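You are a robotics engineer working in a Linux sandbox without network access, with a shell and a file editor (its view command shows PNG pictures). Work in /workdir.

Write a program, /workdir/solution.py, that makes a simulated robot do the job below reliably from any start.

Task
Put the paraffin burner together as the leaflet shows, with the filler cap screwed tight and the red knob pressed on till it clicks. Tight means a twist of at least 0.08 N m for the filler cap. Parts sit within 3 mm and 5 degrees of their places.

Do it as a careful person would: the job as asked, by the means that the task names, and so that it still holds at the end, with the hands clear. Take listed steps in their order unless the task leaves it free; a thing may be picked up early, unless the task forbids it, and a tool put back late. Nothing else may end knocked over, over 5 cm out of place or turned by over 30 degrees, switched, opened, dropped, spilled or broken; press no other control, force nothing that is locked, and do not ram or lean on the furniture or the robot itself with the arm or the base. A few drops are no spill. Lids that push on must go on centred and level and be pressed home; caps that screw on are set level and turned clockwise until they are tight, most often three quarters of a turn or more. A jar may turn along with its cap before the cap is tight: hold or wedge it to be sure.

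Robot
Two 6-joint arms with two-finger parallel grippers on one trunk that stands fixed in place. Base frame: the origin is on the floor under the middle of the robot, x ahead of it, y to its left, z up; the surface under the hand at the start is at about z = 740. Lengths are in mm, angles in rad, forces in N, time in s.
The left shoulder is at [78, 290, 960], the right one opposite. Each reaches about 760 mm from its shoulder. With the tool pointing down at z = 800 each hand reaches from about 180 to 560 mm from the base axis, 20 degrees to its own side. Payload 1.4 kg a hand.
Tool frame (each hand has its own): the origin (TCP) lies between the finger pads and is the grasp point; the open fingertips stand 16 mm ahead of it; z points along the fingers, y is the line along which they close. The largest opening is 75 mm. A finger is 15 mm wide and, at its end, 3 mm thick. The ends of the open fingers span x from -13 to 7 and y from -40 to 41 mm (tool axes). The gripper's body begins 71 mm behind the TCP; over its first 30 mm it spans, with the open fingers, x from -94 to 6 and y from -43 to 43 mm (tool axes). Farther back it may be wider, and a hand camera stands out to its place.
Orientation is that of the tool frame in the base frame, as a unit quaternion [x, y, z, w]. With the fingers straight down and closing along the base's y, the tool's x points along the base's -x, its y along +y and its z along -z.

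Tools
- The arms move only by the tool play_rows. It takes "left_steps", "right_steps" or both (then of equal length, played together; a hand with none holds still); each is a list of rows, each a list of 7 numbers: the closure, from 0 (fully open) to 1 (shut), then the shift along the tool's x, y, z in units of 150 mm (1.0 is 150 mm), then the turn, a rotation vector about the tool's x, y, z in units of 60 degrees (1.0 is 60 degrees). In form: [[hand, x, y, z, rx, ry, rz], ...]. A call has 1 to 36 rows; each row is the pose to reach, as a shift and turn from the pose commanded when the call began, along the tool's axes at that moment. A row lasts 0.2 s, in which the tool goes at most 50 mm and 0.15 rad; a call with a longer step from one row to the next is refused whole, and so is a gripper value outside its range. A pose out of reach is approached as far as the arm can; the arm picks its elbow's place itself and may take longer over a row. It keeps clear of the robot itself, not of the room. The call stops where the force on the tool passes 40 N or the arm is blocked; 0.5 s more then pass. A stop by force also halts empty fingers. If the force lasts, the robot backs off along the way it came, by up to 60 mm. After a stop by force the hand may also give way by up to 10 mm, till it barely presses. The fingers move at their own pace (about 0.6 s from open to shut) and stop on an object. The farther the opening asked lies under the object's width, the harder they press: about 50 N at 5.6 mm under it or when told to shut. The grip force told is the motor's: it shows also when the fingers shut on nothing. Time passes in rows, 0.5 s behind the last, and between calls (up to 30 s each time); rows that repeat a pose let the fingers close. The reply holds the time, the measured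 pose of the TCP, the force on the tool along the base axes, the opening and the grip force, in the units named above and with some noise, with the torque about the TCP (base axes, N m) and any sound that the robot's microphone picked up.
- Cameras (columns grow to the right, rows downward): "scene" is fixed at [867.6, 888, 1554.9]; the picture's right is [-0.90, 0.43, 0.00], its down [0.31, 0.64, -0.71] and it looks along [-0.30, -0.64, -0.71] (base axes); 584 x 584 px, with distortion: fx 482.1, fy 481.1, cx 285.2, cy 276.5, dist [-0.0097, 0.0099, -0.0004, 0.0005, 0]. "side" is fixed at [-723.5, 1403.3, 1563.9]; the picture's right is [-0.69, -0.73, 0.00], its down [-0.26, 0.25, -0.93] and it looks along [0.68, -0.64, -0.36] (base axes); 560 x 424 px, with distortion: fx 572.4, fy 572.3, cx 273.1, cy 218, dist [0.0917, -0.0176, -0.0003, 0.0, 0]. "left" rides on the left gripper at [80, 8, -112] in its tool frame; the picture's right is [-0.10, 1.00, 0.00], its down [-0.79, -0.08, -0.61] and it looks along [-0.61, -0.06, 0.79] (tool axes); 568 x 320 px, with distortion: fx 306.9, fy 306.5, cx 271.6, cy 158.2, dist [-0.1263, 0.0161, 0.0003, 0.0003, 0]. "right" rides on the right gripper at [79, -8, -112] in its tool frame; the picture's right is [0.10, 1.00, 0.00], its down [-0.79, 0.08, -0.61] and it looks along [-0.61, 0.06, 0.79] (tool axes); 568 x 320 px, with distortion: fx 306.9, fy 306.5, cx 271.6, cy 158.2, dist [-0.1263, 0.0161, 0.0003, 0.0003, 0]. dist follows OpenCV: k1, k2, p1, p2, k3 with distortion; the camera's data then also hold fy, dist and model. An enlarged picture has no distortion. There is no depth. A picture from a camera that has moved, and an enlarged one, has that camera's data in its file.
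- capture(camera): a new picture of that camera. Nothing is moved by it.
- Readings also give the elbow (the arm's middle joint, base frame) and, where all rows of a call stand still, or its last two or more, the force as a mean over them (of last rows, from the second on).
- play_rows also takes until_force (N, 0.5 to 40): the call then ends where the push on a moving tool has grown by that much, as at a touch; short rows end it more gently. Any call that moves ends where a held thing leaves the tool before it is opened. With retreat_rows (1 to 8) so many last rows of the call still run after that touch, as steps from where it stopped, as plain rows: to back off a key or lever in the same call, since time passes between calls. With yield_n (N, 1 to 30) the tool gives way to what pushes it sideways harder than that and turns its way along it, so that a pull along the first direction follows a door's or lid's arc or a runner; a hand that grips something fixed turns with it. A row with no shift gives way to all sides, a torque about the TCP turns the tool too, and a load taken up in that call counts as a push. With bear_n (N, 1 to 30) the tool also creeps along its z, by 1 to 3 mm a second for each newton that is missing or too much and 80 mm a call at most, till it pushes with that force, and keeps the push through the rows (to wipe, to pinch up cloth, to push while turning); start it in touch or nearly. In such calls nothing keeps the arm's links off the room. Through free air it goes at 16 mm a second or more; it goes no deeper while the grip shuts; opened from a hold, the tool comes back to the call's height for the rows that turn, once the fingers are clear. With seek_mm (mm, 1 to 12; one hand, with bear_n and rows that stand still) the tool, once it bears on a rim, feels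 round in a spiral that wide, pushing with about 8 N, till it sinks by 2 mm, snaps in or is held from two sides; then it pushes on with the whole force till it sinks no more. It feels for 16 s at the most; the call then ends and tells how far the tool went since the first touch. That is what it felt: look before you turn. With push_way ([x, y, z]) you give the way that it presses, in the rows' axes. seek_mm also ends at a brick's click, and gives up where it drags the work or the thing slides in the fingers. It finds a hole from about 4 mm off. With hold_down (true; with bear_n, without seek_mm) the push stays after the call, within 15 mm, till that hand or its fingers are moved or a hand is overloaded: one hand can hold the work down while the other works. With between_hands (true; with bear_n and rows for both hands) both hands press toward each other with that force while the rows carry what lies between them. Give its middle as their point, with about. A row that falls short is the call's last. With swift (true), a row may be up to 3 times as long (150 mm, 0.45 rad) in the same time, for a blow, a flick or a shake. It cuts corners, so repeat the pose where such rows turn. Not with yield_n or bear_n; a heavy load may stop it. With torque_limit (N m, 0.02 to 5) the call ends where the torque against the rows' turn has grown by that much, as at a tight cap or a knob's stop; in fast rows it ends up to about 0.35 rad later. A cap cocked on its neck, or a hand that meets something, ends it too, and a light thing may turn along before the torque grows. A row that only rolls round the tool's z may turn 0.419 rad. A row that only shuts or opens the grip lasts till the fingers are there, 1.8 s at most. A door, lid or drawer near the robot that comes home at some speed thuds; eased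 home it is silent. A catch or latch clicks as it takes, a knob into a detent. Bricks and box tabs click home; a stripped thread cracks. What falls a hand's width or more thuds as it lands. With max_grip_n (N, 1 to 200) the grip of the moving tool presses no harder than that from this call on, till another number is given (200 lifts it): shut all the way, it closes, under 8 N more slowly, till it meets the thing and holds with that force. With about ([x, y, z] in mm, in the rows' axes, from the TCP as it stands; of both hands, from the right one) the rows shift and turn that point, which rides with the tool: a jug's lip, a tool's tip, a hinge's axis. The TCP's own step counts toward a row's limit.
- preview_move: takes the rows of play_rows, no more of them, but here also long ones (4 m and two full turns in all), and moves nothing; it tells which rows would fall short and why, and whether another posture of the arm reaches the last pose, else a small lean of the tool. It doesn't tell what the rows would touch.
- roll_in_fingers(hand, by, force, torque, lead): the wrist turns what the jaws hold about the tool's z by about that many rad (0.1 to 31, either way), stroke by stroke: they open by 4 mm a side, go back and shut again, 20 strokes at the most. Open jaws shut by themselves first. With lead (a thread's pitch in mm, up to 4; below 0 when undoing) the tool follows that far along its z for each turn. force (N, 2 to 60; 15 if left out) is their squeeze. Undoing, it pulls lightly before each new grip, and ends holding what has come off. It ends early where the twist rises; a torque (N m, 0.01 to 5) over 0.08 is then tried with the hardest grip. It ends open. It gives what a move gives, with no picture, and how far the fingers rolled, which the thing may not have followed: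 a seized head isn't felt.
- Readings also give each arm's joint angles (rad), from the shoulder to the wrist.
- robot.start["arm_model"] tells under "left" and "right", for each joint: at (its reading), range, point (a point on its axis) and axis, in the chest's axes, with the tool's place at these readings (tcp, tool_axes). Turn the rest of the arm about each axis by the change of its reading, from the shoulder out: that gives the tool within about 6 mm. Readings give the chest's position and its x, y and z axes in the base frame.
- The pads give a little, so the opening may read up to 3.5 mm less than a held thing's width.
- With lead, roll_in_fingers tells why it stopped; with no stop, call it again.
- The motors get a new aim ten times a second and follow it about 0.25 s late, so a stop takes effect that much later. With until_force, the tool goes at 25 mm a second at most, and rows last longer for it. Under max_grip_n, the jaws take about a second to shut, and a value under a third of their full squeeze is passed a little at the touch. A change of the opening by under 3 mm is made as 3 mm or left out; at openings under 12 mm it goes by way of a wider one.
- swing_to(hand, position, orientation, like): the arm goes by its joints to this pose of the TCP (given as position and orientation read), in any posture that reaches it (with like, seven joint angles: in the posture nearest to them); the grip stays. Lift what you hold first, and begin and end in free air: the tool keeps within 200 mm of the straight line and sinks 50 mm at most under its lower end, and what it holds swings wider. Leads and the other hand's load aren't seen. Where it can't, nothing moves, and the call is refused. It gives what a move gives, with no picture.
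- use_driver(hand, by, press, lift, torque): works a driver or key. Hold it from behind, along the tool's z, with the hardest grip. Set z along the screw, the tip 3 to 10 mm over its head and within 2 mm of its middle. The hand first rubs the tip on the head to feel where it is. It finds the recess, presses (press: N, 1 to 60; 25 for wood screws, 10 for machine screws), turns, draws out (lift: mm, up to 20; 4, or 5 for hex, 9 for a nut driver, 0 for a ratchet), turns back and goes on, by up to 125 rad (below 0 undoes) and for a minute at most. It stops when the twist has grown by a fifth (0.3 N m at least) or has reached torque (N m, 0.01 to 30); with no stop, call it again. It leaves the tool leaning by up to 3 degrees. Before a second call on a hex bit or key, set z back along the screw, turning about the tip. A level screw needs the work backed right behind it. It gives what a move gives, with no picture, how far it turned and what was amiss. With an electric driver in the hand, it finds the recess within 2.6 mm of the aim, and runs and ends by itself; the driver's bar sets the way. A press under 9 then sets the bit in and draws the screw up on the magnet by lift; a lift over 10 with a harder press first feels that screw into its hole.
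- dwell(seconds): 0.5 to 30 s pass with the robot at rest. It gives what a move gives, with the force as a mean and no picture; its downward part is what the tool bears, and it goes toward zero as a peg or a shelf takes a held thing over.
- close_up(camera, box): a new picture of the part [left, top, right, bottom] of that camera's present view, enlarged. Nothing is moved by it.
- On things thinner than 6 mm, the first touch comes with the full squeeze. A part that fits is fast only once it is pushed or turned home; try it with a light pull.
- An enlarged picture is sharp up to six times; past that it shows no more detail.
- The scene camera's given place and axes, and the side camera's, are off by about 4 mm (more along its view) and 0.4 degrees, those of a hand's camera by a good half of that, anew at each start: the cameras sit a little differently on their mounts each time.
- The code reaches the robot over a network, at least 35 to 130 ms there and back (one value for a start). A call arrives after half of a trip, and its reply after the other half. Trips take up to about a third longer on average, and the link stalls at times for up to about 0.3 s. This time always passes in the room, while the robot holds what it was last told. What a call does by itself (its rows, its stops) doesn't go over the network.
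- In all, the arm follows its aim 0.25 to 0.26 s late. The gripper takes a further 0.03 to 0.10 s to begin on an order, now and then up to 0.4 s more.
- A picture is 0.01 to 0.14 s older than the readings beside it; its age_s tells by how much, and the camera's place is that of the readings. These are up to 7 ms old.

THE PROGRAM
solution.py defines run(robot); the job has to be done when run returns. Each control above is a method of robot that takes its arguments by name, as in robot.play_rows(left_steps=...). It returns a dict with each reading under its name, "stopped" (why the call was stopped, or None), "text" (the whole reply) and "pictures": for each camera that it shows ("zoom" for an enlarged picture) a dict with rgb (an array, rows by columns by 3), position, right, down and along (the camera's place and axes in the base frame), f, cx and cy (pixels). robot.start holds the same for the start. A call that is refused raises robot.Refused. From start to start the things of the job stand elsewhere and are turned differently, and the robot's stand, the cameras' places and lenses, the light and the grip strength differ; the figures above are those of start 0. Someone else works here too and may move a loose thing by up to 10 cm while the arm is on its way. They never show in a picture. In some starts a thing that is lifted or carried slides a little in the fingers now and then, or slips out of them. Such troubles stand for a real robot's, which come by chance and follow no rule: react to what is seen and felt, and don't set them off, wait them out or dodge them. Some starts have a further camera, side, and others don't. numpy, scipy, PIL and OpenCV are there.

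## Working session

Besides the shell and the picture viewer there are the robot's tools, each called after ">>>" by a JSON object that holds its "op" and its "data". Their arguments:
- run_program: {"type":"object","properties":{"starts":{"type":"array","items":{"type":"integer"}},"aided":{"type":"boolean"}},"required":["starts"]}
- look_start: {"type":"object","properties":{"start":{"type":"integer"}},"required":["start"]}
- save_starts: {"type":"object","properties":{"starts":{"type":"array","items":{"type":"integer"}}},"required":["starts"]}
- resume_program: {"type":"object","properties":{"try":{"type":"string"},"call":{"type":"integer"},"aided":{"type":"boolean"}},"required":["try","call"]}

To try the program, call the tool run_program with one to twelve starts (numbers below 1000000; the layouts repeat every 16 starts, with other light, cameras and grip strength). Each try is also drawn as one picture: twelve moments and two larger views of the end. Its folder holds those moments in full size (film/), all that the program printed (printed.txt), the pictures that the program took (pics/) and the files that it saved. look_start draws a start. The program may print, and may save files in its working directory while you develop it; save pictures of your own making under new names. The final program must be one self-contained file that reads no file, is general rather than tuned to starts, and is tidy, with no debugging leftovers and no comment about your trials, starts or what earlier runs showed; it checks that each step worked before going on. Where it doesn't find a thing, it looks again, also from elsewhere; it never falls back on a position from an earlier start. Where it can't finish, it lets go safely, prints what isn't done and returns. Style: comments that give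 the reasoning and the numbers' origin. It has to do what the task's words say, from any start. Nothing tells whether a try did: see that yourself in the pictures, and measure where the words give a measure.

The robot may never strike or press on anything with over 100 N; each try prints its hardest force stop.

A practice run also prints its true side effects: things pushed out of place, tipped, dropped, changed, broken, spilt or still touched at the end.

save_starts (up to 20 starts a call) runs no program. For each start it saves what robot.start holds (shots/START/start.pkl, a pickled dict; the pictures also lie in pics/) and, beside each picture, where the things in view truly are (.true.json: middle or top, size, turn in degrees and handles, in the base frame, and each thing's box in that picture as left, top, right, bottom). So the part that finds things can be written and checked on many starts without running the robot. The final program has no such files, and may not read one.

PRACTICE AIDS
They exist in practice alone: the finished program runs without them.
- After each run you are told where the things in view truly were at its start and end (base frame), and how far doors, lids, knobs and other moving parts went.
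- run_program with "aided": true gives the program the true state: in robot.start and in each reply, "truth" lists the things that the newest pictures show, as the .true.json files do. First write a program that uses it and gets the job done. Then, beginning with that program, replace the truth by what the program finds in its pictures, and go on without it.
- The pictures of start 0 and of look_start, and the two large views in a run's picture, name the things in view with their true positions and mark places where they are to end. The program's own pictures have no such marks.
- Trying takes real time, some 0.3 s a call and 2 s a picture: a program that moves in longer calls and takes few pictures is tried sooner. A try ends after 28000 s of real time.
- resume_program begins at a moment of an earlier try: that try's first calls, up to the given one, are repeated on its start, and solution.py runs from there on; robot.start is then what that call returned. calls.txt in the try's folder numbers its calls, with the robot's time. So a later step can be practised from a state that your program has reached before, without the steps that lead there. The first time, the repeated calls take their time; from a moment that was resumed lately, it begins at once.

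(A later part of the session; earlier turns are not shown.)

```bash
cd /workdir && cat src/h_hands.py
```

```text
# ---------------------------------------------------------------- taking and setting down

class Hands(Lookout):
    """Choosing grips, picking parts up and setting them down."""
    DETOUR = 7.0      # the cost of handling a part twice
    SQUEEZE = 40.0    # N; with less, a push of 10 N beside the pads turns a part in them
    PUSHES = (0, 0, 2, 4, 7, 12, 18, 24, 30, 36)     # N; the task gives up to about 25 for a push fit, and friction takes some

    def placing(self, arm, part, hold, T, lift, opening, skip, any_turn=False):
        """The least risky way to have a part, held so, stand at T and be raised by lift: its cost and the part's pose."""
        if part.round or any_turn:
            turns = [pose(T[:3, 3], yawed(arm.bearing(T[:3, 3]) + swing - facing(inv(hold)))) for swing in SWINGS]
        else:
            turns = [T @ pose(R=yawed(np.radians(a))) for a in FINS]
        best, body = (np.inf, None), hand_balls(opening)
        for P in turns:
            G = P @ inv(hold)
            # Swung aside or leaning far, the hand sees less of the work and the wrist gives more.
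            cost = 0.8 * wrap(facing(G) - arm.bearing(G[:3, 3])) ** 2 + (pitch_of(G) - 0.15) ** 2
            if cost < best[0]:
                cost += self.room.risk(arm, [G, raised(G, lift)] + [backed(G, d) for d in (12, 25, 40, 55)], body, skip)
                best = min(best, (cost, P), key=lambda choice: choice[0])
        return best

    def seat(self, part):
        return self.tank.T @ pose(part.seat)

    def over(self, part):
        """How far above its seat a part passes 20 mm over what is round the seat."""
        solids = self.tank.shape.solids
        near = np.linalg.norm(solids[:, :2] - part.seat[:2], axis=1) - solids[:, 6] < part.corners[-1, 0] + 5
        return (solids[near, 2] + solids[near, 5]).max() + 20 - part.seat[2]

    def lift(self, part, T):
        """How far a part at T has to rise to be free of the table, the holder or the burner."""
        x, y, z = apply(inv(self.seat(part)), T[:3, 3])
        return max(self.over(part) - z, 25) if np.hypot(x, y) < 15 else 25 if part.slot is None else 40

    def taking(self, arm, part, hold, T):
        part.T, now = T, part.T
        cost, P = self.placing(arm, part, hold, T, self.lift(part, T), part.opening, [])
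        part.T = now
        return cost + (part.wariness("take", arm, hold) if T is now else 0), P

    def mounting(self, arm, part, hold):
        """A leaning hand counts against it once more: pressing down drives such a hand outward."""
        cost, P = self.placing(arm, part, hold, self.seat(part), self.over(part), part.ajar, [part])
        return cost + 3 * pitch_of(inv(hold)) ** 2 + part.wariness("mount", arm, hold), P

    def ways(self, part):
        """All pairs of an arm and a hold, and what it costs to mount a part with each."""
        ways = [(arm, hold) for arm in self.arms for hold in part.holds()]
        return ways, np.array([self.mounting(arm, part, hold)[0] for arm, hold in ways])

    def spots(self, part):
        """Free places on the table, among the things that stand on it and in easy reach of both arms."""
        points = lattice([500, 500, 0], 30) + [350, 100, self.calibration.table]
        room = self.room.distances(points + 20 * UP, 0, [part])[2:].min(0) - part.corners[-1, 0]
        edge = (points[:, :2] @ self.room.rim[:, :2].T + self.room.rim[:, 2]).max(1)
        reach = np.array([np.linalg.norm(points[:, :2] - arm.chain.base[:2], axis=1) for arm in self.arms])
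        scores = 1000 - np.abs(reach - 400).max(0) + 2 * np.minimum(room, 100)
        return [pose(points[k]) for k in peaks(scores * (room > 30) * (edge < -10 - part.corners[-1, 0]), points, 60, 12)]

    def relays(self, part, ways, mounts):
        """Spots to stand a part on, each with the cost of taking it anew there and mounting it."""
        good = np.flatnonzero(mounts < mounts.min() + 3)
        return [(self.DETOUR + min((self.taking(ways[k][0], part, ways[k][1], S)[0] + mounts[k] for k in good), default=np.inf), S)
                for S in self.spots(part)]

    def plan(self, parts):
        """The handiest of some like parts, and the arm and hold to take it with: to its seat or to the other arm."""
        ways, mounts = self.ways(parts[0])
        takes = np.array([[self.taking(arm, part, hold, part.T)[0] for arm, hold in ways] for part in parts])
        n, k = np.unravel_index(np.argmin(takes + mounts), takes.shape)
        cost, part, way = takes[n, k] + mounts[k], parts[n], ways[k]
        direct = cost
        if cost > min(takes.min() + mounts.min() + self.DETOUR, 30):
            nearest = parts[np.argmin(takes.min(1))]
            firsts = list(zip(takes[parts.index(nearest)], ways))
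            firsts += [(self.taking(arm, nearest, hold, nearest.T)[0] + self.DETOUR, (arm, hold))
                       for arm in self.arms for hold in nearest.far_holds()]
            for onward, S in self.relays(nearest, ways, mounts):
                for first, (arm, hold) in sorted(firsts, key=lambda each: each[0])[:6]:
                    total = first + onward + (self.standing(arm, nearest, hold, S)[0] if first + onward < cost else 0)
                    if total < cost:
                        cost, part, way = total, nearest, (arm, hold)
        say("plan", part.name, cost, way[0].name, np.degrees(pitch_of(inv(way[1]))), 'direct' if cost == direct else 'relay', "takes", takes.min(), "mounts", mounts.min(), 'direct', direct)
        if cost == np.inf:
            raise Trouble("no hand can bring the %s to its place" % part.name)
        return part, *way

    def standing(self, arm, part, hold, S):
        return self.placing(arm, part, hold, S, 25, part.opening, [part], any_turn=True)

    def back_off(self, arm, distance):
        """Draw a hand straight back, as far as its reach allows."""
        for T in (backed(arm.T, d) for d in np.arange(distance, 0, -10)):
            if arm.margin(T) > 0.01:
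                return arm.go(T)

    def moved_away(self, thing):
        whole = self.holder if thing in self.legs and thing.slot is not None else thing
        whole.lose(whole.T[:3, 3])
        for leg in self.legs:
            if whole is self.holder and leg.slot is not None:
                leg.T = None
        raise Trouble("the %s isn't where it was" % whole.name)

    def review(self, arm, part):
        """Make sure that what stood near a part still stands there, as far as it shows."""
        wide = self.look(arm)
        for thing in [self.holder] + self.parts:
            if thing.T is not None and thing is not part and not (thing in self.legs and thing.slot is not None):
                others, wide.hiders = wide.hiders, {each: T for each, T in wide.hiders.items() if each is not thing}
                shown = len(wide.edges(thing.shape, thing.T, 4.0)[0]) / (len(wide.edges(thing.shape, thing.T, 4.0, True)[0]) + 1)
                clear = wide.unhidden(thing.outline(thing.T)).mean()
                wide.hiders = others
                if np.linalg.norm(thing.T[:3, 3] - part.T[:3, 3]) < 150 + thing.size and shown * clear > 0.75:
                    T = self.measure(arm, thing, thing.T, 20)
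                    self.moved_away(thing) if T is None else self.found(thing, T)

    def close_in(self, arm, part, hold):
        """Bring the open fingers round a part by sight, from 55 mm off, and shut them."""
        sightings = 0
        for near in (False, True, True, True):
            seen = self.measure(arm, part, part.T, 5 if near else 10)
            if seen is not None:
                part.T, sightings = seen, sightings + 1
            elif near and not sightings:
                break
            G = pose(apply(part.T, part.grip), level(part.T)[:3, :3]) @ pose(-part.grip) @ inv(hold)
            say("grasp miss", twist_between(G, arm.T) * [1, 1, 1, 57, 57, 57])
            if not near:
                arm.glide(raised(G, 8))
            elif (np.abs(twist_between(G, arm.T)[:3]) < [2.5, 1.5, 2.5]).all():
                break
            arm.settle(G, 1.0)
        if sightings:
            arm.fingers(0, max_grip_n=self.SQUEEZE)
            say("width", arm.width, arm.reply[arm.name + "_grasp_force"], twist_between(G, arm.T) * [1, 1, 1, 57, 57, 57])
        if not part.fills(arm.width) or not sightings:
            arm.fingers(part.opening)
            self.back_off(arm, 55)
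            self.moved_away(part)

    def take(self, arm, part, hold):
        """Pick a standing part up."""
        seen = None
        self.park(self.room.other(arm))
        for swing in (0, 0.7, -0.7):
            if seen is None and self.face(arm, apply(part.T, part.grip), swing, 0.2, 220 + part.size, [part]):
                seen = self.measure(arm, part, part.T, 20)
        if seen is None:
            self.moved_away(part)
        part.T = seen
        self.review(arm, part)
        cost, P = self.taking(arm, part, hold, part.T)
        if cost == np.inf or not self.travel(arm, backed(P @ inv(hold), 55), part.opening):
            raise part.snag("take", arm, hold, "there is no way to the " + part.name)
        part.T = P
        self.close_in(arm, part, hold)
        # The pads centre the part and stand it square to themselves.
        hold, lift = inv(arm.T) @ part.T, self.lift(part, part.T)
        point = apply(hold, part.grip) * [1, 0, 1]
        R = rot(np.cross(hold[:3, 1], [0, np.sign(hold[1, 1]), 0])) @ hold[:3, :3]
        arm.load, arm.hold, part.T, part.slot = part, pose(point - R @ part.grip, R), None, None
        arm.go(raised(arm.T, lift), lag=arm.lag, stride=6.0)
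        self.check_load(arm)

    def check_load(self, arm):
        """Give a part up for lost when the fingers have shut on nothing."""
        part = arm.load
        if part and not part.fills(arm.width):
            arm.load = None
            part.lose(arm.T[:3, 3])
            raise Trouble("the %s slipped out of the fingers" % part.name)

    def lower(self, arm, S, error, most):
        """Lower a held part along the upright through S till it is there or stuck; tells how far above S it stays.

        error takes the readings to the truth; most gives the hardest push (N) at each height. The arm gives 4 to 12 mm
        for each newton, and not just downward. So each short step aims at the upright itself, and a push is laid on top
        of it, only where the part sticks, as what the joints give under a force straight down.
        """
        def height():
            self.check_load(arm)
            rel = inv(S) @ error @ arm.T @ arm.hold
            say('    at', rel[:3, 3], 'tilt', np.degrees(rel[:2, 2]), 'push', self.PUSHES[stuck], 'F', arm.force, 'dq', arm.lag * 1000, 'w', arm.width)
            return rel[2, 3]

        stuck = 0
        z, lag = height(), arm.lag
        while z > 0.5 and stuck < len(self.PUSHES) and self.PUSHES[stuck] <= most(z):
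            step = min(8.0 if most(z) > 10 else 3.5, z + 2) + 3 * (stuck == 1)
            T = inv(error) @ raised(S, z - step) @ inv(arm.hold)
            # Led round in a circle, the joints and the rim stop sticking, and the chamfer can do its work.
            circle = [pose([*around(2 + min(stuck, 4), a), 0]) @ T for a in range(0, 720, 45)] if stuck > 1 else []
            arm.go(*circle, T, lag=lag + arm.yielding(self.PUSHES[stuck]), stride=6 if stuck else 3)
            before, z = z, height()
            stuck = stuck + 1 if before - z < 1 else max(stuck - (before - z > 0.7 * step), 0)
        return z

    def let_go(self, arm):
        """Ease off, open and draw back; tells where the part was left."""
        part, P = arm.load, arm.T @ arm.hold
        arm.go(arm.T)
        arm.fingers(part.ajar)
        arm.load = None
        self.back_off(arm, 55)
        return P

    def set_down(self, arm, spots, dearest=np.inf):
        """Stand what a hand holds on the best of some spots, given with the costs that follow; False if none will do."""
        part, other = arm.load, self.room.other(arm)
        choices = [(onward + cost, P) for onward, S in spots if onward < dearest
                   for cost, P in [self.standing(arm, part, arm.hold, S)] if onward + cost < dearest]
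        for cost, S in sorted(choices, key=lambda choice: choice[0]):
            say("set down at", S[:2, 3], cost, dearest)
            if self.travel(arm, raised(S, 30) @ inv(arm.hold)):
                self.check_load(arm)
                self.face(other, apply(arm.T @ arm.hold, part.middle), 0, 0.6, 300)
                self.sight_load(arm, part)
                arm.settle(raised(S, 8) @ inv(arm.hold), 1.0)
                # The table's height is known to about 3 mm.
                self.lower(arm, raised(S, -4), np.eye(4), lambda z: 2)
                self.found(part, level(self.let_go(arm)))
                return True
        return False

    def find_load(self, views, part, tool, hold, reach):
        """A held part's pose in views, given the tool's and the last known hold; it may have slid or turned since."""
        cov = spread([3, 1.5, 3], [0.7, 3], 0.01 if part.round else 1.0, part.grip)
        fit = locate(views, part.shape, tool @ hold, reach, cov)
        if fit.support < 0.4:
            turns = [pose(part.grip) @ pose(R=rot(a * hold[1, :3])) @ pose(-part.grip) for a in np.arange(-0.7, 0.71, 0.05)]
            cov = spread([10, 1.5, 10], [0.7, 20], 0.01 if part.round else 1.0, part.grip)
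            turned = locate(views, part.shape, tool @ hold, np.maximum(reach, [16, 0, 16]), cov, turns, 1.3, 6)
            fit = turned if turned.support > fit.support + 0.08 else fit
        return fit

    def sight_load(self, arm, part):
        """Measure how a part lies in the fingers: by the hand's own camera, and for its lean by the other's too."""
        P = arm.T @ arm.hold
        views = [self.look(each, part.outline(P), 16) for each in (arm, self.room.other(arm))]
        for view in views:
            view.hiders.pop(part)
        own = self.find_load(views[:1], part, arm.T, arm.hold, [8, 2, 8])
        far = locate(views[1:], part.shape, own.T, 16, spread(10, 2, 0.01 if part.round else 1.0, part.grip), grain=1.4)
        if far.support > 0.3:
            views[1].T = pose(apply(own.T, part.grip) - apply(far.T, part.grip)) @ views[1].T
            own = refine(views, part.shape, own.T, own.T, spread([3, 1.5, 3], [0.7, 3], 0.01 if part.round else 1.0, part.grip))
        note("load " + part.name, views, [(part.shape, own.T)], own.support, own.count, far.support, twist_between(P, own.T) * [1, 1, 1, 57, 57, 57])
        if own.support > 0.3:
            arm.hold = inv(arm.T) @ own.T
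```

```bash
cd /workdir && cat src/i_job.py; cat exp/dbg.py; cat exp/fake.py
```

```text
# ---------------------------------------------------------------- the job

class Job(Hands):
    """Putting the parts onto the tank: one hand brings a part, the other one watches from the side."""

    def check_tank(self, arm):
        """Measure the tank anew: it is light, and someone may have moved it."""
        for each, swing in ((arm, 0), (arm, 0.6), (arm, -0.6), (self.room.other(arm), 0)):
            if self.face(each, apply(self.tank.T, [0, 0, 60]), swing, 0.5, 330, [self.tank]) and self.sight_tank(each):
                return
        raise Trouble("the tank doesn't show")

    def anchored(self, arm, points, reach, pivot, turn=0.0):
        """A view of these points, its camera placed by the tank in it; what the arm reads wrong then drops out."""
        view = self.look(arm, points, reach + 4)
        view.hiders.pop(self.tank)
        fit = locate([view], self.tank.shape, self.tank.T, reach, spread(3.0, 0.3, 0.5 + 57 * turn, pivot), spins(0.03, turn), max(0.8, reach / 12))
        DBG['anchor'] = DBG.get('anchor', [])[-3:] + [fit.support, fit.count, apply(fit.T, pivot) - apply(self.tank.T, pivot)]
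        if fit.support < 0.25 or fit.count < 60:
            note("no tank", [view], [(self.tank.shape, fit.T)], *DBG['anchor'][-3:])
            return None
        view.error = self.tank.T @ inv(fit.T)
        view.T, view.hiders[self.tank] = view.error @ view.T, self.tank.T
        return view

    def sight(self, arm, part, reach):
        """See a held part against the tank with both hands; gives what takes its pose as read to the true one."""
        self.check_load(arm)
        pivot, radius = np.r_[part.seat[:2], part.mouth], part.corners[-1, 0] + 6
        below = apply(self.tank.T, [pivot + [*around(radius, a), z] for a in (0, 90, 180, 270) for z in (0, -25)])
        points = np.vstack([part.outline(arm.T @ arm.hold), below])
        own, far = (self.anchored(each, points, reach, pivot) for each in (arm, self.room.other(arm)))
        views = [view for view in (own, far) if view]
        if not views:
            raise Trouble("the tank isn't where it was")
        for view in views:
            view.hiders.pop(part)
        tool = own.error @ arm.T if own else arm.T
        fit = self.find_load(views, part, tool, arm.hold, [reach, 2 if own else reach, reach])
        rel = inv(self.tank.T) @ fit.T
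        note('sight ' + part.name, views, [(self.tank.shape, self.tank.T), (part.shape, fit.T)], *DBG['anchor'], '| part', fit.support, fit.count, 'dhold', twist_between(arm.hold, inv(tool) @ fit.T) * [1, 1, 1, 57, 57, 57])
        say('    off', rel[:3, 3] - pivot, 'tilt', np.degrees(rel[:2, 2]), 'sd', np.sqrt(np.diag(fit.cov)) * [1, 1, 1, 57, 57, 57] if fit.count else None)
        if fit.support < 0.2:
            raise Trouble("the %s doesn't show in the fingers" % part.name)
        arm.hold = inv(tool) @ fit.T if own else pose(R=(inv(tool) @ fit.T @ inv(arm.hold))[:3, :3]) @ arm.hold
        return fit.T @ inv(arm.T @ arm.hold)

    def align(self, arm, part, S):
        """Bring a held part upright and right over the mouth of its seat; gives the error of the readings there."""
        H, planned = raised(S, part.mouth - part.seat[2] + 6), arm.hold
        error = self.sight(arm, part, 12)
        if np.linalg.norm(twist_between(planned, arm.hold)[3:]) > 0.12:
            raise Trouble("the %s has turned in the fingers" % part.name)
        arm.glide(inv(error) @ raised(H, 10) @ inv(arm.hold))
        for _ in range(4):
            arm.settle(inv(error) @ H @ inv(arm.hold))
            error = self.sight(arm, part, 4)
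            miss = twist_between(H, error @ arm.T @ arm.hold)
            # The tightest fits, wick and collar, are still led in from 1 mm off.
            if np.hypot(*miss[:2]) < 0.9 and np.linalg.norm(miss[3:6 - part.round]) < 0.02:
                break
        return error

    def insert(self, arm, part, S, error):
        """Lower an aligned part into its seat and press it home; False if it won't go."""
        if part.shape is KNOB:
            # Its spring begins right in the mouth. Pushed hard, the arm reads too low, so only the click tells.
            self.lower(arm, S, error, lambda z: 2)
            T = arm.T
            for push in self.PUSHES[3:]:
                if not arm.clicked:
                    arm.go(T, lag=arm.yielding(push), stride=6)
                    self.check_load(arm)
                    say('    press', push, (inv(S) @ error @ arm.T @ arm.hold)[:3, 3], arm.force)
            return arm.clicked
        thread = 5.0 if part.shape is CAP else 0      # the cap stops where its thread begins
        home, depth = raised(S, thread), part.mouth - part.seat[2] - thread
        for _ in range(2):
            # A part that still stands on the rim is never forced; one that is nearly home needs no more than a nudge.
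            if self.lower(arm, home, error, lambda z: 7 if z > depth - 4 or z < 2.5 else 24) > 2.5:
                return False
            # It may have slid in the fingers instead of going in.
            error = self.sight(arm, part, 6)
            if (inv(home) @ error @ arm.T @ arm.hold)[2, 3] < 2.0:
                return True
        return False

    def mount(self, arm, part):
        """Put the part in a hand onto the burner."""
        other = self.room.other(arm)
        self.check_tank(other)
        cost, S = self.mounting(arm, part, arm.hold)
        if cost == np.inf or not self.travel(arm, raised(S, self.over(part)) @ inv(arm.hold)):
            raise part.snag("mount", arm, arm.hold, "there is no way to bring the %s to its place" % part.name)
        self.check_load(arm)
        # The other camera tells most when it looks square to this one's heading.
        mouth = apply(self.tank.T, [*part.seat[:2], part.mouth + 4])
        swing = wrap(facing(arm.T) - other.chain.side * np.pi / 2 - other.bearing(mouth))
        self.face(other, mouth, np.clip(swing, -0.6, 0.6), 0.5, 230)
        hover, arm.clicked = arm.T, False
        try:
            if not self.insert(arm, part, S, self.align(arm, part, S)):
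                raise Trouble("the %s won't go into its place" % part.name)
        except Trouble as trouble:
            arm.go(raised(arm.T, hover[2, 3] - arm.T[2, 3]), stride=6.0)
            raise part.snag("mount", arm, arm.hold, trouble)
        self.let_go(arm)
        part.T, part.placed = self.seat(part), True

    def stroke(self, part):
        """The arm and the poses for the longest clockwise stroke on the cap; the more upright the hand, the better."""
        swings, body, choices = np.radians(np.arange(120, -121, -10)), hand_balls(part.opening), []
        for arm in self.arms:
            for pitch in PITCHES:
                poses = [pinch(apply(part.T, part.grip), arm.bearing(part.T[:3, 3]) + swing, pitch, False) for swing in swings]
                free = [self.room.risk(arm, [G, backed(G, 25), backed(G, 55)], body) < 14 for G in poses]
                choices += [(len(run) - 10 * abs(pitch) - part.wariness("take", arm, inv(poses[0])), arm, poses[run[0]:run[-1] + 1])
                            for run in np.split(np.arange(len(free)), np.flatnonzero(np.diff(free)) + 1) if free[run[0]] and len(run) > 3]
        if not choices:
            raise Trouble("there is no room to turn the filler cap")
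        return max(choices, key=lambda choice: choice[0])[1:]

    def screw(self, part):
        """Turn the cap clockwise, 10 degrees at a time, till it is tight.

        The joints' friction is as large as the 0.08 N m that are asked, so the twist reading has to pass 0.2. Or the
        other hand sees the tank turn along: that takes a twist of 0.2 or more, as the tank has to drag the arm with it.
        """
        self.check_tank(max(self.arms, key=lambda arm: np.linalg.norm(arm.T[:3, 3] - self.seat(part)[:3, 3])))
        part.T, part.missing = raised(self.seat(part), 3), False      # halfway down the thread
        arm, poses = self.stroke(part)
        other, hold = self.room.other(arm), inv(pinch(part.grip, 0, pitch_of(poses[0]), False))
        say("screw", arm.name, np.degrees(pitch_of(poses[0])), len(poses))
        if not self.travel(arm, backed(poses[0], 55), part.opening):
            raise part.snag("take", arm, hold, "there is no way to the filler cap")
        self.face(other, apply(self.tank.T, [0, 0, 60]), 0, 0.5, 400, [self.tank])
        if self.room.gaps(arm, [arm.joints(G) for G in poses], arm.body())[-1].min() < 15:
            self.park(other)
        part.T = poses[0] @ hold
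        self.close_in(arm, part, hold)
        centre = apply(part.T, part.grip)
        centre[2] = apply(self.seat(part), part.grip)[2] + 2
        poses = [pinch(centre, facing(G), pitch_of(G), False) for G in poses]
        points, pivot = self.tank.outline(self.tank.T), [0, 0, 60]
        start, twists = self.anchored(other, points, 12, pivot), []

        def tight(G):
            arm.go(G, lag=arm.yielding(4))
            twists.append(arm.reply[arm.name + "_moment"][2])
            say('  turn', len(twists), arm.T[:3, 3] - G[:3, 3], 'M', arm.reply[arm.name + '_moment'], 'F', arm.force, 'dq', arm.lag * 1000, 'w', arm.width)
            if not part.fills(arm.width):
                raise Trouble("the fingers came off the filler cap")
            if start and (twists[-1] > 0.12 or len(twists) % 3 == 0):
                now = self.anchored(other, points, 12, pivot, 0.15)
                say('     tank turned', now and np.degrees(heading_of((now.error @ inv(start.error))[:, 0])), DBG['anchor'][-3:])
                if now and heading_of((now.error @ inv(start.error))[:, 0]) > 0.035:
                    return True
            return len(twists) > 1 and min(twists[-2:]) > 0.2 or len(twists) > 130      # the thread takes 75 steps

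        try:
            while not any(tight(G) for G in poses[1:]):
                arm.go(arm.T)
                arm.fingers(part.ajar)
                arm.go(*poses[::-1])
                arm.fingers(0)
        finally:
            arm.go(arm.T)
            arm.fingers(part.opening)
            self.back_off(arm, 55)
            self.check_tank(other)
            part.T = self.seat(part)

    def inspect(self, part):
        """Where a part lies that was let go of on its seat, as both hands see it; None if it doesn't show."""
        S, part.T = self.seat(part), None
        views = [view for view in (self.anchored(arm, part.outline(S), 16, part.seat) for arm in self.arms) if view]
        leans = [pose(R=rot(w)) for w in lattice([0.14, 0.14, 0], 0.07)]
        fit = locate(views, part.shape, S, [3, 3, 8], spread([2, 2, 8], 2, 0.01 if part.round else 1))
        if fit.support < 0.35:
            fit = locate(views, part.shape, raised(S, 10), [8, 8, 22], spread([5, 5, 15], 8, 0.01 if part.round else 1), leans, 1.3, 6)
        rel = inv(S) @ fit.T
        if views: note('after ' + part.name, views, [(self.tank.shape, self.tank.T), (part.shape, fit.T)], fit.support, fit.count, rel[:3, 3], np.degrees(rel[:2, 2]))
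        say('TRUTH', truth_rel(self.robot, part))
        return fit.T if fit.support >= 0.35 else None

    def finish(self, part):
        """Check a part on its seat: within 2.5 of the 3 mm and 4 of the 5 degrees, and the cap right down its thread."""
        if part.shape is CAP:
            self.screw(part)
        T = self.inspect(part)
        miss = np.zeros(6) if T is None else twist_between(self.seat(part), T)
        if np.linalg.norm(miss[:3]) > 2.5 or np.linalg.norm(miss[3:5]) > np.radians(4) or part.shape is CAP and miss[2] > 1.2:
            part.T, part.placed = T, part.shape is CAP
            raise Trouble("the %s isn't home" % part.name)
        self.tank.shape, part.done = self.tank.shape + part.shape.at(*part.seat), True

    def step(self, part):
        """One move toward having a part in its place."""
        if part.placed:
            return self.finish(part)
        for arm in self.arms:
            self.check_load(arm)
            if arm.load:
                direct, (ways, mounts) = self.mounting(arm, part, arm.hold)[0], self.ways(part)
                if direct < mounts.min() + self.DETOUR + 3 or not self.set_down(arm, self.relays(part, ways, mounts), direct):
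                    self.mount(arm, part)
                return
        if any(thing.missing for thing in [self.holder] + self.parts):
            for arm in self.arms:
                self.back_off(arm, self.calibration.table + 200 - arm.T[2, 3])
            self.search()
        like = [each for each in self.parts if each.shape is part.shape and each.T is not None]
        if not like:
            raise Trouble("the %s is nowhere to be seen" % part.name)
        source, arm, hold = self.plan(like)
        for name in ("T", "slot", "missing", "last"):       # any leg will do for any socket
            vars(source)[name], vars(part)[name] = vars(part)[name], vars(source)[name]
        self.take(arm, part, hold)

    def assemble(self):
        self.calibrate()
        self.search()
        for part in self.parts:
            if part is self.legs[0]:
                # The far legs first, so that no hand has to reach over one.
                base = min((arm.chain.base for arm in self.arms), key=lambda base: np.linalg.norm(base - self.tank.T[:3, 3]))
                seats = sorted((leg.seat for leg in self.legs), key=lambda seat: -np.linalg.norm(apply(self.tank.T, seat) - base))
                for leg, seat in zip(self.legs, seats):
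                    leg.seat = seat
            troubles = 0
            for _ in range(30):
                try:
                    self.step(part)
                except Trouble as trouble:
                    troubles += 1
                    print("At the %s: %s." % (part.name, trouble))
                    say("TROUBLE", part.name, trouble)
                if part.done or troubles > 8:
                    break
            if not part.done:
                return

    def withdraw(self):
        """Stand down whatever is still held and take the hands away."""
        for arm in self.arms:
            try:
                if arm.load:
                    self.set_down(arm, [(0, S) for S in self.spots(arm.load)])
                self.park(arm)
            except Trouble as trouble:
                print("On leaving: %s." % trouble)


def run(robot):
    job = Job(robot)
    try:
        job.assemble()
    except Trouble as trouble:
        print("Given up: %s." % trouble)
    job.withdraw()
    left = [part.name for part in job.parts if not part.done]
    print("Not in place: %s." % ", ".join(left) if left else "The burner is put together.")


# ---- dev only
import pickle, time
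np.set_printoptions(precision=2, suppress=True, linewidth=200)
LOG = open('log.txt', 'w')
DBG = dict(n=0, t0=time.time(), robot=None, notes=[])
def say(*a):
    print('[%5.0f|%4.0f]' % (DBG.get('time', 0), time.time() - DBG['t0']), *[np.round(x, 2) if isinstance(x, (float, np.floating)) else x for x in a], flush=True, file=LOG)
def note(tag, views, items, *rest):
    DBG['n'] += 1
    say('#%d' % DBG['n'], tag, *rest)
    ims = []
    for view in views:
        im = (255 * (view.rgb[:, :, ::-1] / 255.) ** .7).astype(np.uint8)
        im[view.free == 0] = im[view.free == 0] // 2 + np.array([40, 0, 0], np.uint8)
        im = cv2.resize(im, None, fx=1.5, fy=1.5, interpolation=cv2.INTER_CUBIC)
        saved = view.hiders
        for k, (shape, T) in enumerate(items):
            view.hiders = {t: P for t, P in saved.items() if t.shape is not shape}
            for u, v in (view.edges(shape, T, 2.0)[1] + .5) * 1.5 - .5:
                cv2.circle(im, (int(round(u * 4)), int(round(v * 4))), 3, [(255, 0, 255), (0, 255, 255), (255, 255, 0)][k % 3], -1, cv2.LINE_AA, 2)
        view.hiders = saved
        ims.append(im[::-1, ::-1] if im.shape[0] < im.shape[1] else im)
    im = np.ascontiguousarray(np.hstack(ims))
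    cv2.putText(im, '%d %s' % (DBG['n'], tag), (5, 20), 0, .6, (0, 0, 255), 2)
    cv2.imwrite('n%03d.jpg' % DBG['n'], im, [cv2.IMWRITE_JPEG_QUALITY, 88])
    rec = dict(tag=tag, items=[(vars(s), T) for s, T in items], rest=rest,
               views=[dict(T=v.T, q=getattr(v, 'q', None), arm=getattr(getattr(v, 'arm', None), 'name', None), f=v.f, c=v.c, rgb=cv2.imencode('.png', v.rgb)[1], free=cv2.imencode('.png', v.free)[1], hiders=[(t.name, vars(t.shape), P) for t, P in v.hiders.items()]) for v in views])
    pickle.dump(rec, open('n%03d.pkl' % DBG['n'], 'wb'))
_read = Arm.read
def _logged(self, reply):
    _read(self, reply)
    DBG['time'] = reply['time']
    if 'truth' in reply: DBG['truth'] = reply['truth']
    extra = [l for l in reply['text'].split('\n') if l and not l.startswith(('left_', 'right_', 'time', 'chest', 'left joints', 'right joints'))]
    if extra and reply['time'] > 0: say('  REPLY', self.name, extra)
Arm.read = _logged
NAMES = {'knob': 'wick knob', 'filler cap': 'filler cap', 'wick': 'burner wick', 'collar': 'burner collar', 'narrow tube': 'narrow flame tube', 'wide tube': 'wide flame tube', 'jacket': 'burner jacket', 'spreader': 'flame spreader', 'leg': 'burner leg', 'pot stand': 'pot stand', 'tank': 'paraffin burner tank', 'leg holder': 'leg holder'}
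def tpose(t): return pose([t["centre"][0], t["centre"][1], t["foot_top_z"][0]], yawed(np.radians(t["yaw"] + (30 if "tank" in t["name"] or "stand" in t["name"] else 0))))
def from_truth(job, truth):
    left = list(truth)
    for thing in job.room.things:
        for t in left:
            if t['name'] == NAMES.get(thing.name):
                thing.T = tpose(t); left.remove(t); break
def truth_now(robot):
    r = robot.capture(camera='scene')
    return r.get('truth', [])
def truth_rel(robot, part):
    if 'truth' not in robot.start: return None
    tr = truth_now(robot); K = [tpose(t) for t in tr if 'tank' in t['name']]
    if not K: return None
    c = [(apply(inv(K[0]), [t['centre'][0], t['centre'][1], t['foot_top_z'][0]]) - part.seat, t.get('tilt')) for t in tr if t['name'] == NAMES[part.name]]
    return min(c, key=lambda p: np.linalg.norm(p[0]), default=None), 'tank', K[0][:2, 3], round(np.degrees(heading_of(K[0][:, 0])))
# kinematic dry run on the saved layouts: no vision, no contact
import sys, pickle, time, glob
src=''.join(open(f).read() for f in sorted(glob.glob('/workdir/src/*.py')))
exec(compile(src,'lib','exec'),globals())
np.set_printoptions(precision=1,suppress=True,linewidth=200)
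DBG={}; OUT=[]; VERB=len(sys.argv)>2
def say(*a):
    if VERB and not a[0].startswith((' ','grasp','width')): print(*[round(float(x),1) if isinstance(x,float) else x for x in a],flush=True)
    if a[0]=='TROUBLE' and sum('!' in o for o in OUT[-6:])>2 and 'no hand' in str(a[2]): raise SystemExit
    if a[0]=='plan': OUT.append('\n  %-11s %4.1f %s%3.0f %s'%(a[1],a[2],a[3][0],a[4],'' if a[5]=='direct' else '(direct %.0f)'%a[-1]))
    if a[0]=='set down at': OUT.append(' ->%s'%a[1].round())
    if a[0]=='screw': OUT.append(' screw %s%.0f/%d'%(a[1][0],a[2],a[3]))
    if a[0]=='TROUBLE': OUT.append(' !%s'%a[2])
def note(*a): pass
NAMES = {'knob': 'wick knob', 'filler cap': 'filler cap', 'wick': 'burner wick', 'collar': 'burner collar', 'narrow tube': 'narrow flame tube', 'wide tube': 'wide flame tube', 'jacket': 'burner jacket', 'spreader': 'flame spreader', 'leg': 'burner leg', 'pot stand': 'pot stand', 'tank': 'paraffin burner tank', 'leg holder': 'leg holder'}
def tpose(t): return pose([t["centre"][0], t["centre"][1], t["foot_top_z"][0]], yawed(np.radians(t["yaw"] + (30 if "tank" in t["name"] or "stand" in t["name"] else 0))))
class Robot:
    Refused=type('R',(Exception,),{})
    def __init__(s,n):
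        s.start=pickle.load(open(f'/workdir/shots/{n}/start.pkl','rb')); s.r=dict(s.start); s.ch={'left':Chain(1),'right':Chain(-1)}; s.t=0
        s.q={k:np.delete(s.start[k+'_joint angles'],2) for k in s.ch}; s.grab={'left':0,'right':0}
    def out(s,k):
        s.r[k+'_joint angles']=np.insert(s.q[k],2,0); s.r[k+'_position']=s.ch[k].tool(s.q[k])[:3,3]; s.r['text']='snap'; s.r[k+'_moment']=[0,0,0.3 if s.t>1e9 else 0]; return dict(s.r)
    def play_rows(s,**kw):
        k='left' if 'left_steps' in kw else 'right'; row=np.array(kw[k+'_steps'][-1]); s.t+=.2*len(kw[k+'_steps'])+.6
        s.q[k]=s.ch[k].joints(moved(s.ch[k].tool(s.q[k]),row[1:]*np.repeat([150,np.pi/3],3)))
        s.r[k+'_width']=max(75*(1-row[0]),s.grab[k] if row[0]==1 else 0); return s.out(k)
    def swing_to(s,hand,**kw): return s.out(hand)
rng=np.random.default_rng(1)
class Fake(Job):
    def look(s,*a,**k): return None
    def calibrate(s): s.tank.T=s.true['paraffin burner tank']; s.tank.missing=False; s.room.claim(s.tank.outline(s.tank.T)); [s.park(a) for a in s.arms]
    def sight_tank(s,arm): return True
    def search(s):
        if s.leaflet.T is not None: raise SystemExit
        for t in [s.holder]+s.parts:
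            if t.missing: s.found(t,s.true[NAMES[t.name]])
        c=s.tank.T[:3,3]; h=heading_of(c)-0.22
        for r in range(800,1000,10):
            s.leaflet.T=pose([*(around(r,np.degrees(h))),740],yawed(h-np.pi/2))
            if all(LEAFLET.distance(apply(inv(s.leaflet.T),t.outline(t.T))).min()>35 for t in [s.tank,s.holder]+s.parts if t.T is not None): break
    def measure(s,arm,thing,T,reach,turn=0): s.robot.grab[arm.name]=thing.width; return pose(np.r_[rng.normal(0,.7,2),0])@T
    def review(s,*a): pass
    def travel(s,arm,goal,opening=None,polite=True):
        ok=Job.travel(s,arm,goal,opening,polite)
        if not ok and polite and VERB:
            names=['fence','floor','trunk']+[t.name for t in s.room.things if t.T is not None]+['own','other']
            body=arm.body() if opening is None else np.vstack([arm.body(),arm.body(opening)])
            print('NOWAY',arm.name,'margin %.2f'%arm.margin(goal),goal[:3,3],'other at',s.room.other(arm).T[:3,3])
            for tag,q in (('from',arm.q),('to',arm.joints(goal))):
                g=s.room.gaps(arm,[q],body)[:,0]; print('   ',tag,[(n,round(x)) for n,x in zip(names,g) if x<45])
        return ok
    def sight_load(s,*a): pass
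    def sight(s,*a): return np.eye(4)
    def anchored(s,*a): return None
    def inspect(s,part): part.T=None; return None
    def take(s,arm,part,hold):
        Job.take(s,arm,part,hold); g=apply(arm.hold,part.grip); arm.hold=pose(g+rng.normal(0,1.5,3)*[1,0,1])@pose(R=rot([0,rng.normal(0,.02),0]))@pose(-g)@arm.hold
L=pickle.load(open('/workdir/layouts.pkl','rb'))
for n in map(int,sys.argv[1].split(',')):
    t0=time.time(); job=Fake(Robot(n)); job.true={t['name']:tpose(t) for t in L[n]}; OUT.clear()
    lg=[np.array(t['centre']) for t in L[n] if 'leg' in t['name'] and 'hold' not in t['name']]
    if 'leg holder' not in job.true and lg: job.true['leg holder']=pose([*np.mean(lg,0)[:2],740],yawed(heading_of(lg[-1]-lg[0])))
    _p=print
    if not VERB: print=lambda *a:None
    try: job.assemble(); job.withdraw()
    except SystemExit: pass
    print=_p
    print('== layout',n,'done' if job.parts[-1].done else 'FAILED','cpu %.0f s, robot %.0f s'%(time.time()-t0,job.robot.t),' |'.join(' '.join(l.split()) for l in ''.join(OUT).split('\n')),flush=True)
```

```bash
cd /workdir && ls -lt exp | head -20; ls -lt *.py | head; ls runs | tail -30
```

```text
total 124
-rw-r--r-- 1 agent agent 2185 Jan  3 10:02 e10.py
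-rw-r--r-- 1 agent agent 4969 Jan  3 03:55 fake.py
-rw-r--r-- 1 agent agent 3499 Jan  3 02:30 dbg.py
-rw-r--r-- 1 agent agent  462 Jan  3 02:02 e9.py
-rw-r--r-- 1 agent agent  405 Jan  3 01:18 al.py
-rw-r--r-- 1 agent agent 1116 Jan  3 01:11 alb.py
-rw-r--r-- 1 agent agent 1332 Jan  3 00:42 e8.py
-rw-r--r-- 1 agent agent 3179 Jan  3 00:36 calfit6.py
-rw-r--r-- 1 agent agent 2179 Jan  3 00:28 e7.py
-rw-r--r-- 1 agent agent  775 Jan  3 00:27 caltest2.py
-rw-r--r-- 1 agent agent 1074 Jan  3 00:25 caltest.py
-rw-r--r-- 1 agent agent 3144 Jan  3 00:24 calfit5.py
-rw-r--r-- 1 agent agent 1567 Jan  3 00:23 maps.py
-rw-r--r-- 1 agent agent 3082 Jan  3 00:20 calfit4.py
-rw-r--r-- 1 agent agent 1037 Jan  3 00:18 calfit3.py
-rw-r--r-- 1 agent agent 1084 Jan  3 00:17 calfit2.py
-rw-r--r-- 1 agent agent 2532 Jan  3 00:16 calfit.py
-rw-r--r-- 1 agent agent 1752 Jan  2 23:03 e6.py
-rw-r--r-- 1 agent agent 8714 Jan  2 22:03 e5.py
-rw-r--r-- 1 agent agent 106502 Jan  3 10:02 solution.py
-rw-r--r-- 1 agent agent    586 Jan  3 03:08 ins.py
-rw-r--r-- 1 agent agent    574 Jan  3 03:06 sheet.py
-rw-r--r-- 1 agent agent   6424 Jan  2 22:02 dev.py
-rw-r--r-- 1 agent agent    442 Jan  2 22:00 show.py
011_start20
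011_start21
011_start22
011_start25
011_start29
011_start31
012_start22
013_start22
014_start32
014_start33
014_start35
014_start37
014_start41
014_start43
015_start32
015_start34
015_start39
015_start42
016_start48
016_start49
016_start50
016_start51
016_start53
016_start54
016_start55
016_start57
017_start48
017_start57
018_start48
018_start57
```

```bash
cd /workdir && ls -lt /tmp/*.py | head -20; cat exp/e10.py; grep -l "clamp\|0.125" /tmp/*.py
```

```text
-rw-r--r-- 1 agent agent  463 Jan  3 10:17 /tmp/a.py
-rw-r--r-- 1 agent agent 3875 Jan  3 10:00 /tmp/g.py
-rw-r--r-- 1 agent agent  873 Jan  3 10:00 /tmp/f.py
-rw-r--r-- 1 agent agent 3246 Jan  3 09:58 /tmp/e.py
-rw-r--r-- 1 agent agent 3046 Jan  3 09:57 /tmp/d.py
-rw-r--r-- 1 agent agent 2448 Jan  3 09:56 /tmp/c.py
-rw-r--r-- 1 agent agent  895 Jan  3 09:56 /tmp/b.py
-rw-r--r-- 1 agent agent  440 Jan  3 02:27 /tmp/d7.py
-rw-r--r-- 1 agent agent  710 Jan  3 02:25 /tmp/d6.py
-rw-r--r-- 1 agent agent 1890 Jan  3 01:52 /tmp/d3.py
-rw-r--r-- 1 agent agent  700 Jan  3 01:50 /tmp/d5.py
-rw-r--r-- 1 agent agent  798 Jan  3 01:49 /tmp/d4.py
-rw-r--r-- 1 agent agent  405 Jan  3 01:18 /tmp/al.py
-rw-r--r-- 1 agent agent 1033 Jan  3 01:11 /tmp/d2.py
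-rw-r--r-- 1 agent agent  611 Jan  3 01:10 /tmp/l2.py
-rw-r--r-- 1 agent agent  681 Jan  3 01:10 /tmp/l1.py
-rw-r--r-- 1 agent agent  650 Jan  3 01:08 /tmp/d1.py
-rw-r--r-- 1 agent agent  612 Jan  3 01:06 /tmp/c5.py
-rw-r--r-- 1 agent agent  847 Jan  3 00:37 /tmp/c4.py
-rw-r--r-- 1 agent agent  720 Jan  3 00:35 /tmp/c3.py


def run(robot):
    job = Lookout(robot); arm = job.arms[0]; rec = []; rng = np.random.default_rng(0)
    def log(tag, G):
        rec.append((tag, arm.T, G))
    arm.sync()
    def wobble(T, amp, n, drop=0, depth=50):
        F = pose(T[:3, 3] - depth * UP)
        return [raised(F @ pose(R=rot(amp * (1 - k / n) * np.array([np.cos(k * np.pi / 2), 0.6 * np.sin(k * np.pi / 2), np.sin(k * np.pi / 2)]))) @ inv(F) @ T, -drop * k / n) for k in range(n + 1)]
    def cmd(Ts): return [arm.chain.tool(arm.joints(T)) for T in Ts]
    for name, D, pitch in (('far', 470, 0.6), ('mid', 380, 0.3)):
        T = pose([60 + D, 300, 985], tool_axes(0, pitch))
        while name == 'far' and arm.joints(T)[2] > 1.05:
            T = pose([2, 0, 0]) @ T
        goal = arm.joints(T)
        arm.go(T, stride=25)
        down = goal - arm.joints(raised(T, 12))
        back = np.where(np.abs(down) > 0.003, np.sign(down), 1.0) * np.array([0.012, 0, 0, 0.012, 0.022, 0.022])
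        amp = np.array([0.012, 0.02, -0.02, 0.02, 0.025, 0.025])
        for k in range(9):
            for v in ('wob24', 'wob12', 'joint', 'same', 'big', 'along'):
                pre = [arm.chain.tool(goal + rng.normal(0, 0.015, 6))] * 3
                if v == 'wob24': rows = cmd(wobble(T, 0.02, 24))
                if v == 'wob12': rows = cmd(wobble(T, 0.02, 12))
                if v == 'big': rows = cmd(wobble(T, 0.035, 32))
                if v == 'along': rows = cmd(wobble(T, 0.025, 32, 6))
                if v == 'joint': rows = [arm.chain.tool(goal + amp * (1 - n / 27) * np.sin(np.pi / 2 * n + np.array([1, 0, 0, 0, 1, 0]) * np.pi / 2)) for n in range(28)]
                if v == 'same': rows = [arm.chain.tool(goal - down * a - back * b) for a, b in ((1, 0), (1.2, 1), (1.2, 1), (1.2, 1), (0.8, 0), (0.5, 0), (0.25, 0), (0.1, 0), (0, 0))]
                arm.play(pre + rows)
                if v == 'along':
                    log(name + ' along end', raised(T, -6)); continue
                log(name + ' ' + v, T)
                arm.play(cmd([raised(T, -z) for z in ((6,) if v == 'wob12' else range(1, 7))])); log(name + ' ' + v + ' end', raised(T, -6))
    pickle.dump(rec, open('rec.pkl', 'wb'))
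```

```bash
cd /workdir && cat /tmp/g.py; echo ------; cat /tmp/f.py; echo -----; cat /tmp/a.py; python3 /tmp/a.py; mkdir -p exp/old; cp /tmp/[a-g].py exp/old/; cp -r src src_bak1
```

```text
exec(open('/workdir/dev.py').read())
from scipy.optimize import least_squares
np.set_printoptions(precision=1,suppress=True,linewidth=200)
s0=pickle.load(open('shots/0/start.pkl','rb'))
TR={'016_start57':(568,282,-65),'016_start48':(503,240,-145)}
def fk(ch,q,ph=0,tw=None):
    s=ch.side; steps=[((0,0,0),(0,0,-s)),((20,0,0),(0,1,0)),((0,0,UPPER_ARM),(0,1,0)),((-60.,0,245.),(0,1,0)),((0,0,WRIST_LINK),(-s,0,0)),((0,0,0),(0,1,0))]
    p,R=ch.base,np.eye(3)
    for k,((o,a),x) in enumerate(zip(steps,q)):
        p=p+R@o
        if k==2: R=R@yawed(ph)
        if tw is not None: R=R@rot(tw[k])
        R=R@rot(np.multiply(a,x))
    R=R@ch.flange
    return pose(p+R@[HAND_OFFSET,0,HAND_LENGTH],R)
d=np.pi/180
def chains(*cs): return Shape(lines=[np.r_[a,b]*[1,s,1,1,s,1] for c in cs for a,b in zip(c,c[1:]) for s in (1,-1)])
JAWS=chains([(-10.8,37.5,8),(-25,37.5,-12),(-32.6,37.5,-25)],[(6.4,38,14.5),(6.4,39.5,14.5)],[(7.4,40.2,13),(7.4,41.3,0),(7.4,45.2,-15),(7.4,51.2,-30),(7.4,61,-54)])
for run in TR:
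  S=pickle.load(open(f'/tmp/sg_{run}.pkl','rb'))
  for name in ('left','right'):
    ch=Chain(1 if name=='left' else -1); M=inv(ch.tool(np.delete(s0[name+'_joint angles'],2)))@View(s0['pictures'][name]).T
    D=[x for x in S if x['arm']==name]; K0=pose([*TR[run][:2],740],yawed(TR[run][2]*d))
    Ws=[]
    for x in D:
        r=K0[:3,3]-ch.base; j=np.r_[K0[:3,:3].T@np.cross(UP,r),0,0,1]*.14*d
        Ws.append(np.linalg.cholesky(np.linalg.inv(x['cov']+spread(.5,.1,.1)+np.outer(j,j))).T)
    def model(sd,mode=''):
        keys=list(sd); sig=np.concatenate([sd[k] for k in keys]); idx=np.cumsum([0]+[len(sd[k]) for k in keys])
        def res(z,raw=False):
            P={k:(z*sig)[a:b] for k,a,b in zip(keys,idx,idx[1:])}; g=lambda k,n:P.get(k,np.zeros(n))
            B=moved(pose(ch.base),g('base',6))@pose(-ch.base); Mt=moved(M,g('cam',6)); K=moved(K0,np.r_[P['tank'][:2],0,0,0,P['tank'][2]]); o=[]; B0=B
            for x,W in zip(D,Ws):
                qq=x['q']+g('off',6)
                if 'c' in P:
                    T,pp,aa=ch.frames(x['q']); J=np.r_[np.cross(aa,T[:3,3]-pp).T,aa.T]; dq=np.linalg.solve(J,np.r_[P['c']-g('k',1)[0]*J[:3]@P['off'],0,0,0]); m=0.1*np.exp(P['m'][0])
                    if mode=='max': qq=qq+dq*min(1,m/(1e-9+np.abs(dq).max()))
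                    if mode=='cart': B=B@pose(P['c']*min(1,m/(1e-9+np.abs(dq).max())))
                    if mode=='all': dq=dq+P['off']; qq=x['q']+dq*min(1,m/(1e-9+np.abs(dq).max()))
                    if mode=='norm': qq=qq+dq*min(1,m/(1e-9+np.linalg.norm(dq)))
                    if mode=='lin': qq=qq+dq
                    if mode=='pre': 
                        q2=ch.joints(pose(P['c'])@T); qq=qq if q2 is None else q2+g('off',6)
                T=B@fk(ch,qq,g('ph',1)[0],g('tw',18).reshape(6,3)); B=B0; T[:3,:3]=rot(g('rot',3))@T[:3,:3]
                e=twist_between(T@Mt@x['seen'],K); o.append(W@e)
            return P if raw else np.r_[np.concatenate(o),z]
        o=least_squares(res,np.zeros(len(sig)),loss='soft_l1',f_scale=2,max_nfev=25); P=res(o.x,True)
        print(mode,'   cost %.0f of %d'%(2*o.cost,6*len(D)),{k:(v/d if k in('off','ph','rot') else v if k=='c' else v*100 if k=='k' else 100*np.exp(v) if k=='m' else v*np.r_[1,1,1,57,57,57]) for k,v in P.items() if k not in('tank','tw')})
    c=dict(tank=[.6,.6,.6*d],cam=[2.5]*3+[.2*d]*3); print(run,name)
    j=json.load(open(f'runs/{run}/pics/000_{name}.json')); j['rgb']=cv2.imread(f'runs/{run}/pics/000_{name}.png')[:,:,::-1]; v=View(j); v.T=M
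    fit=locate([v],JAWS,np.eye(4),9,spread(5,.2,.2,M[:3,3])); print('   fingers',twist_between(M,inv(fit.T)@M)*[1,1,1,57,57,57],fit.support); M=inv(fit.T)@M
    model(dict(tank=c['tank'],off=[.8*d]*3+[3*d]*3,base=[.01]*3+[.4*d]*3,c=[12]*3,m=[.3]),'max')
    model(dict(tank=c['tank'],cam=[.7]*3+[.2*d]*3,off=[.8*d]*3+[3*d]*3,base=[.01]*3+[.4*d]*3,c=[12]*3,m=[.3]),'max')
------
exec(open('/workdir/dev.py').read())
s0=pickle.load(open('shots/0/start.pkl','rb'))
def chains(*cs): return Shape(lines=[np.r_[a,b]*[1,s,1,1,s,1] for c in cs for a,b in zip(c,c[1:]) for s in (1,-1)])
JAWS=chains([(-10.8,37.5,8),(-25,37.5,-12),(-32.6,37.5,-25)],[(6.4,38,14.5),(6.4,39.5,14.5)],[(7.4,40.2,13),(7.4,41.3,0),(7.4,45.2,-15),(7.4,51.2,-30),(7.4,61,-54)])
for run in ('016_start57','016_start48'):
  for name in ('left','right'):
    ch=Chain(1 if name=='left' else -1); M=inv(ch.tool(np.delete(s0[name+'_joint angles'],2)))@View(s0['pictures'][name]).T
    for f in sorted(glob.glob(f'runs/{run}/pics/0*_{name}.png'))[:4]:
        j=json.load(open(f[:-4]+'.json')); j['rgb']=cv2.imread(f)[:,:,::-1]; v=View(j); v.T=M
        fit=locate([v],JAWS,np.eye(4),9,spread(2.5,.01,.01)); print(run,name,twist_between(M,inv(fit.T)@M)[:3],round(fit.support,2),fit.T[:3,3])
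-----
exec(open('/workdir/dev.py').read())
np.set_printoptions(precision=1,suppress=True,linewidth=200,formatter={'float':lambda x:'%5.2f'%x})
O={}
for run in sys.argv[1:]:
    D={}
    for tag,T,G in pickle.load(open(f'runs/{run}/rec.pkl','rb')):
        f=apply(inv(G),G[:3,3]-50*UP); D.setdefault(tag,[]).append(apply(T,f)-apply(G,f))
    for k,v in D.items(): O.setdefault(k,[]).extend([np.mean(v,0),'sd',np.std(v,0),'|'])
for k,v in O.items(): print('%-14s'%k,*v)
```

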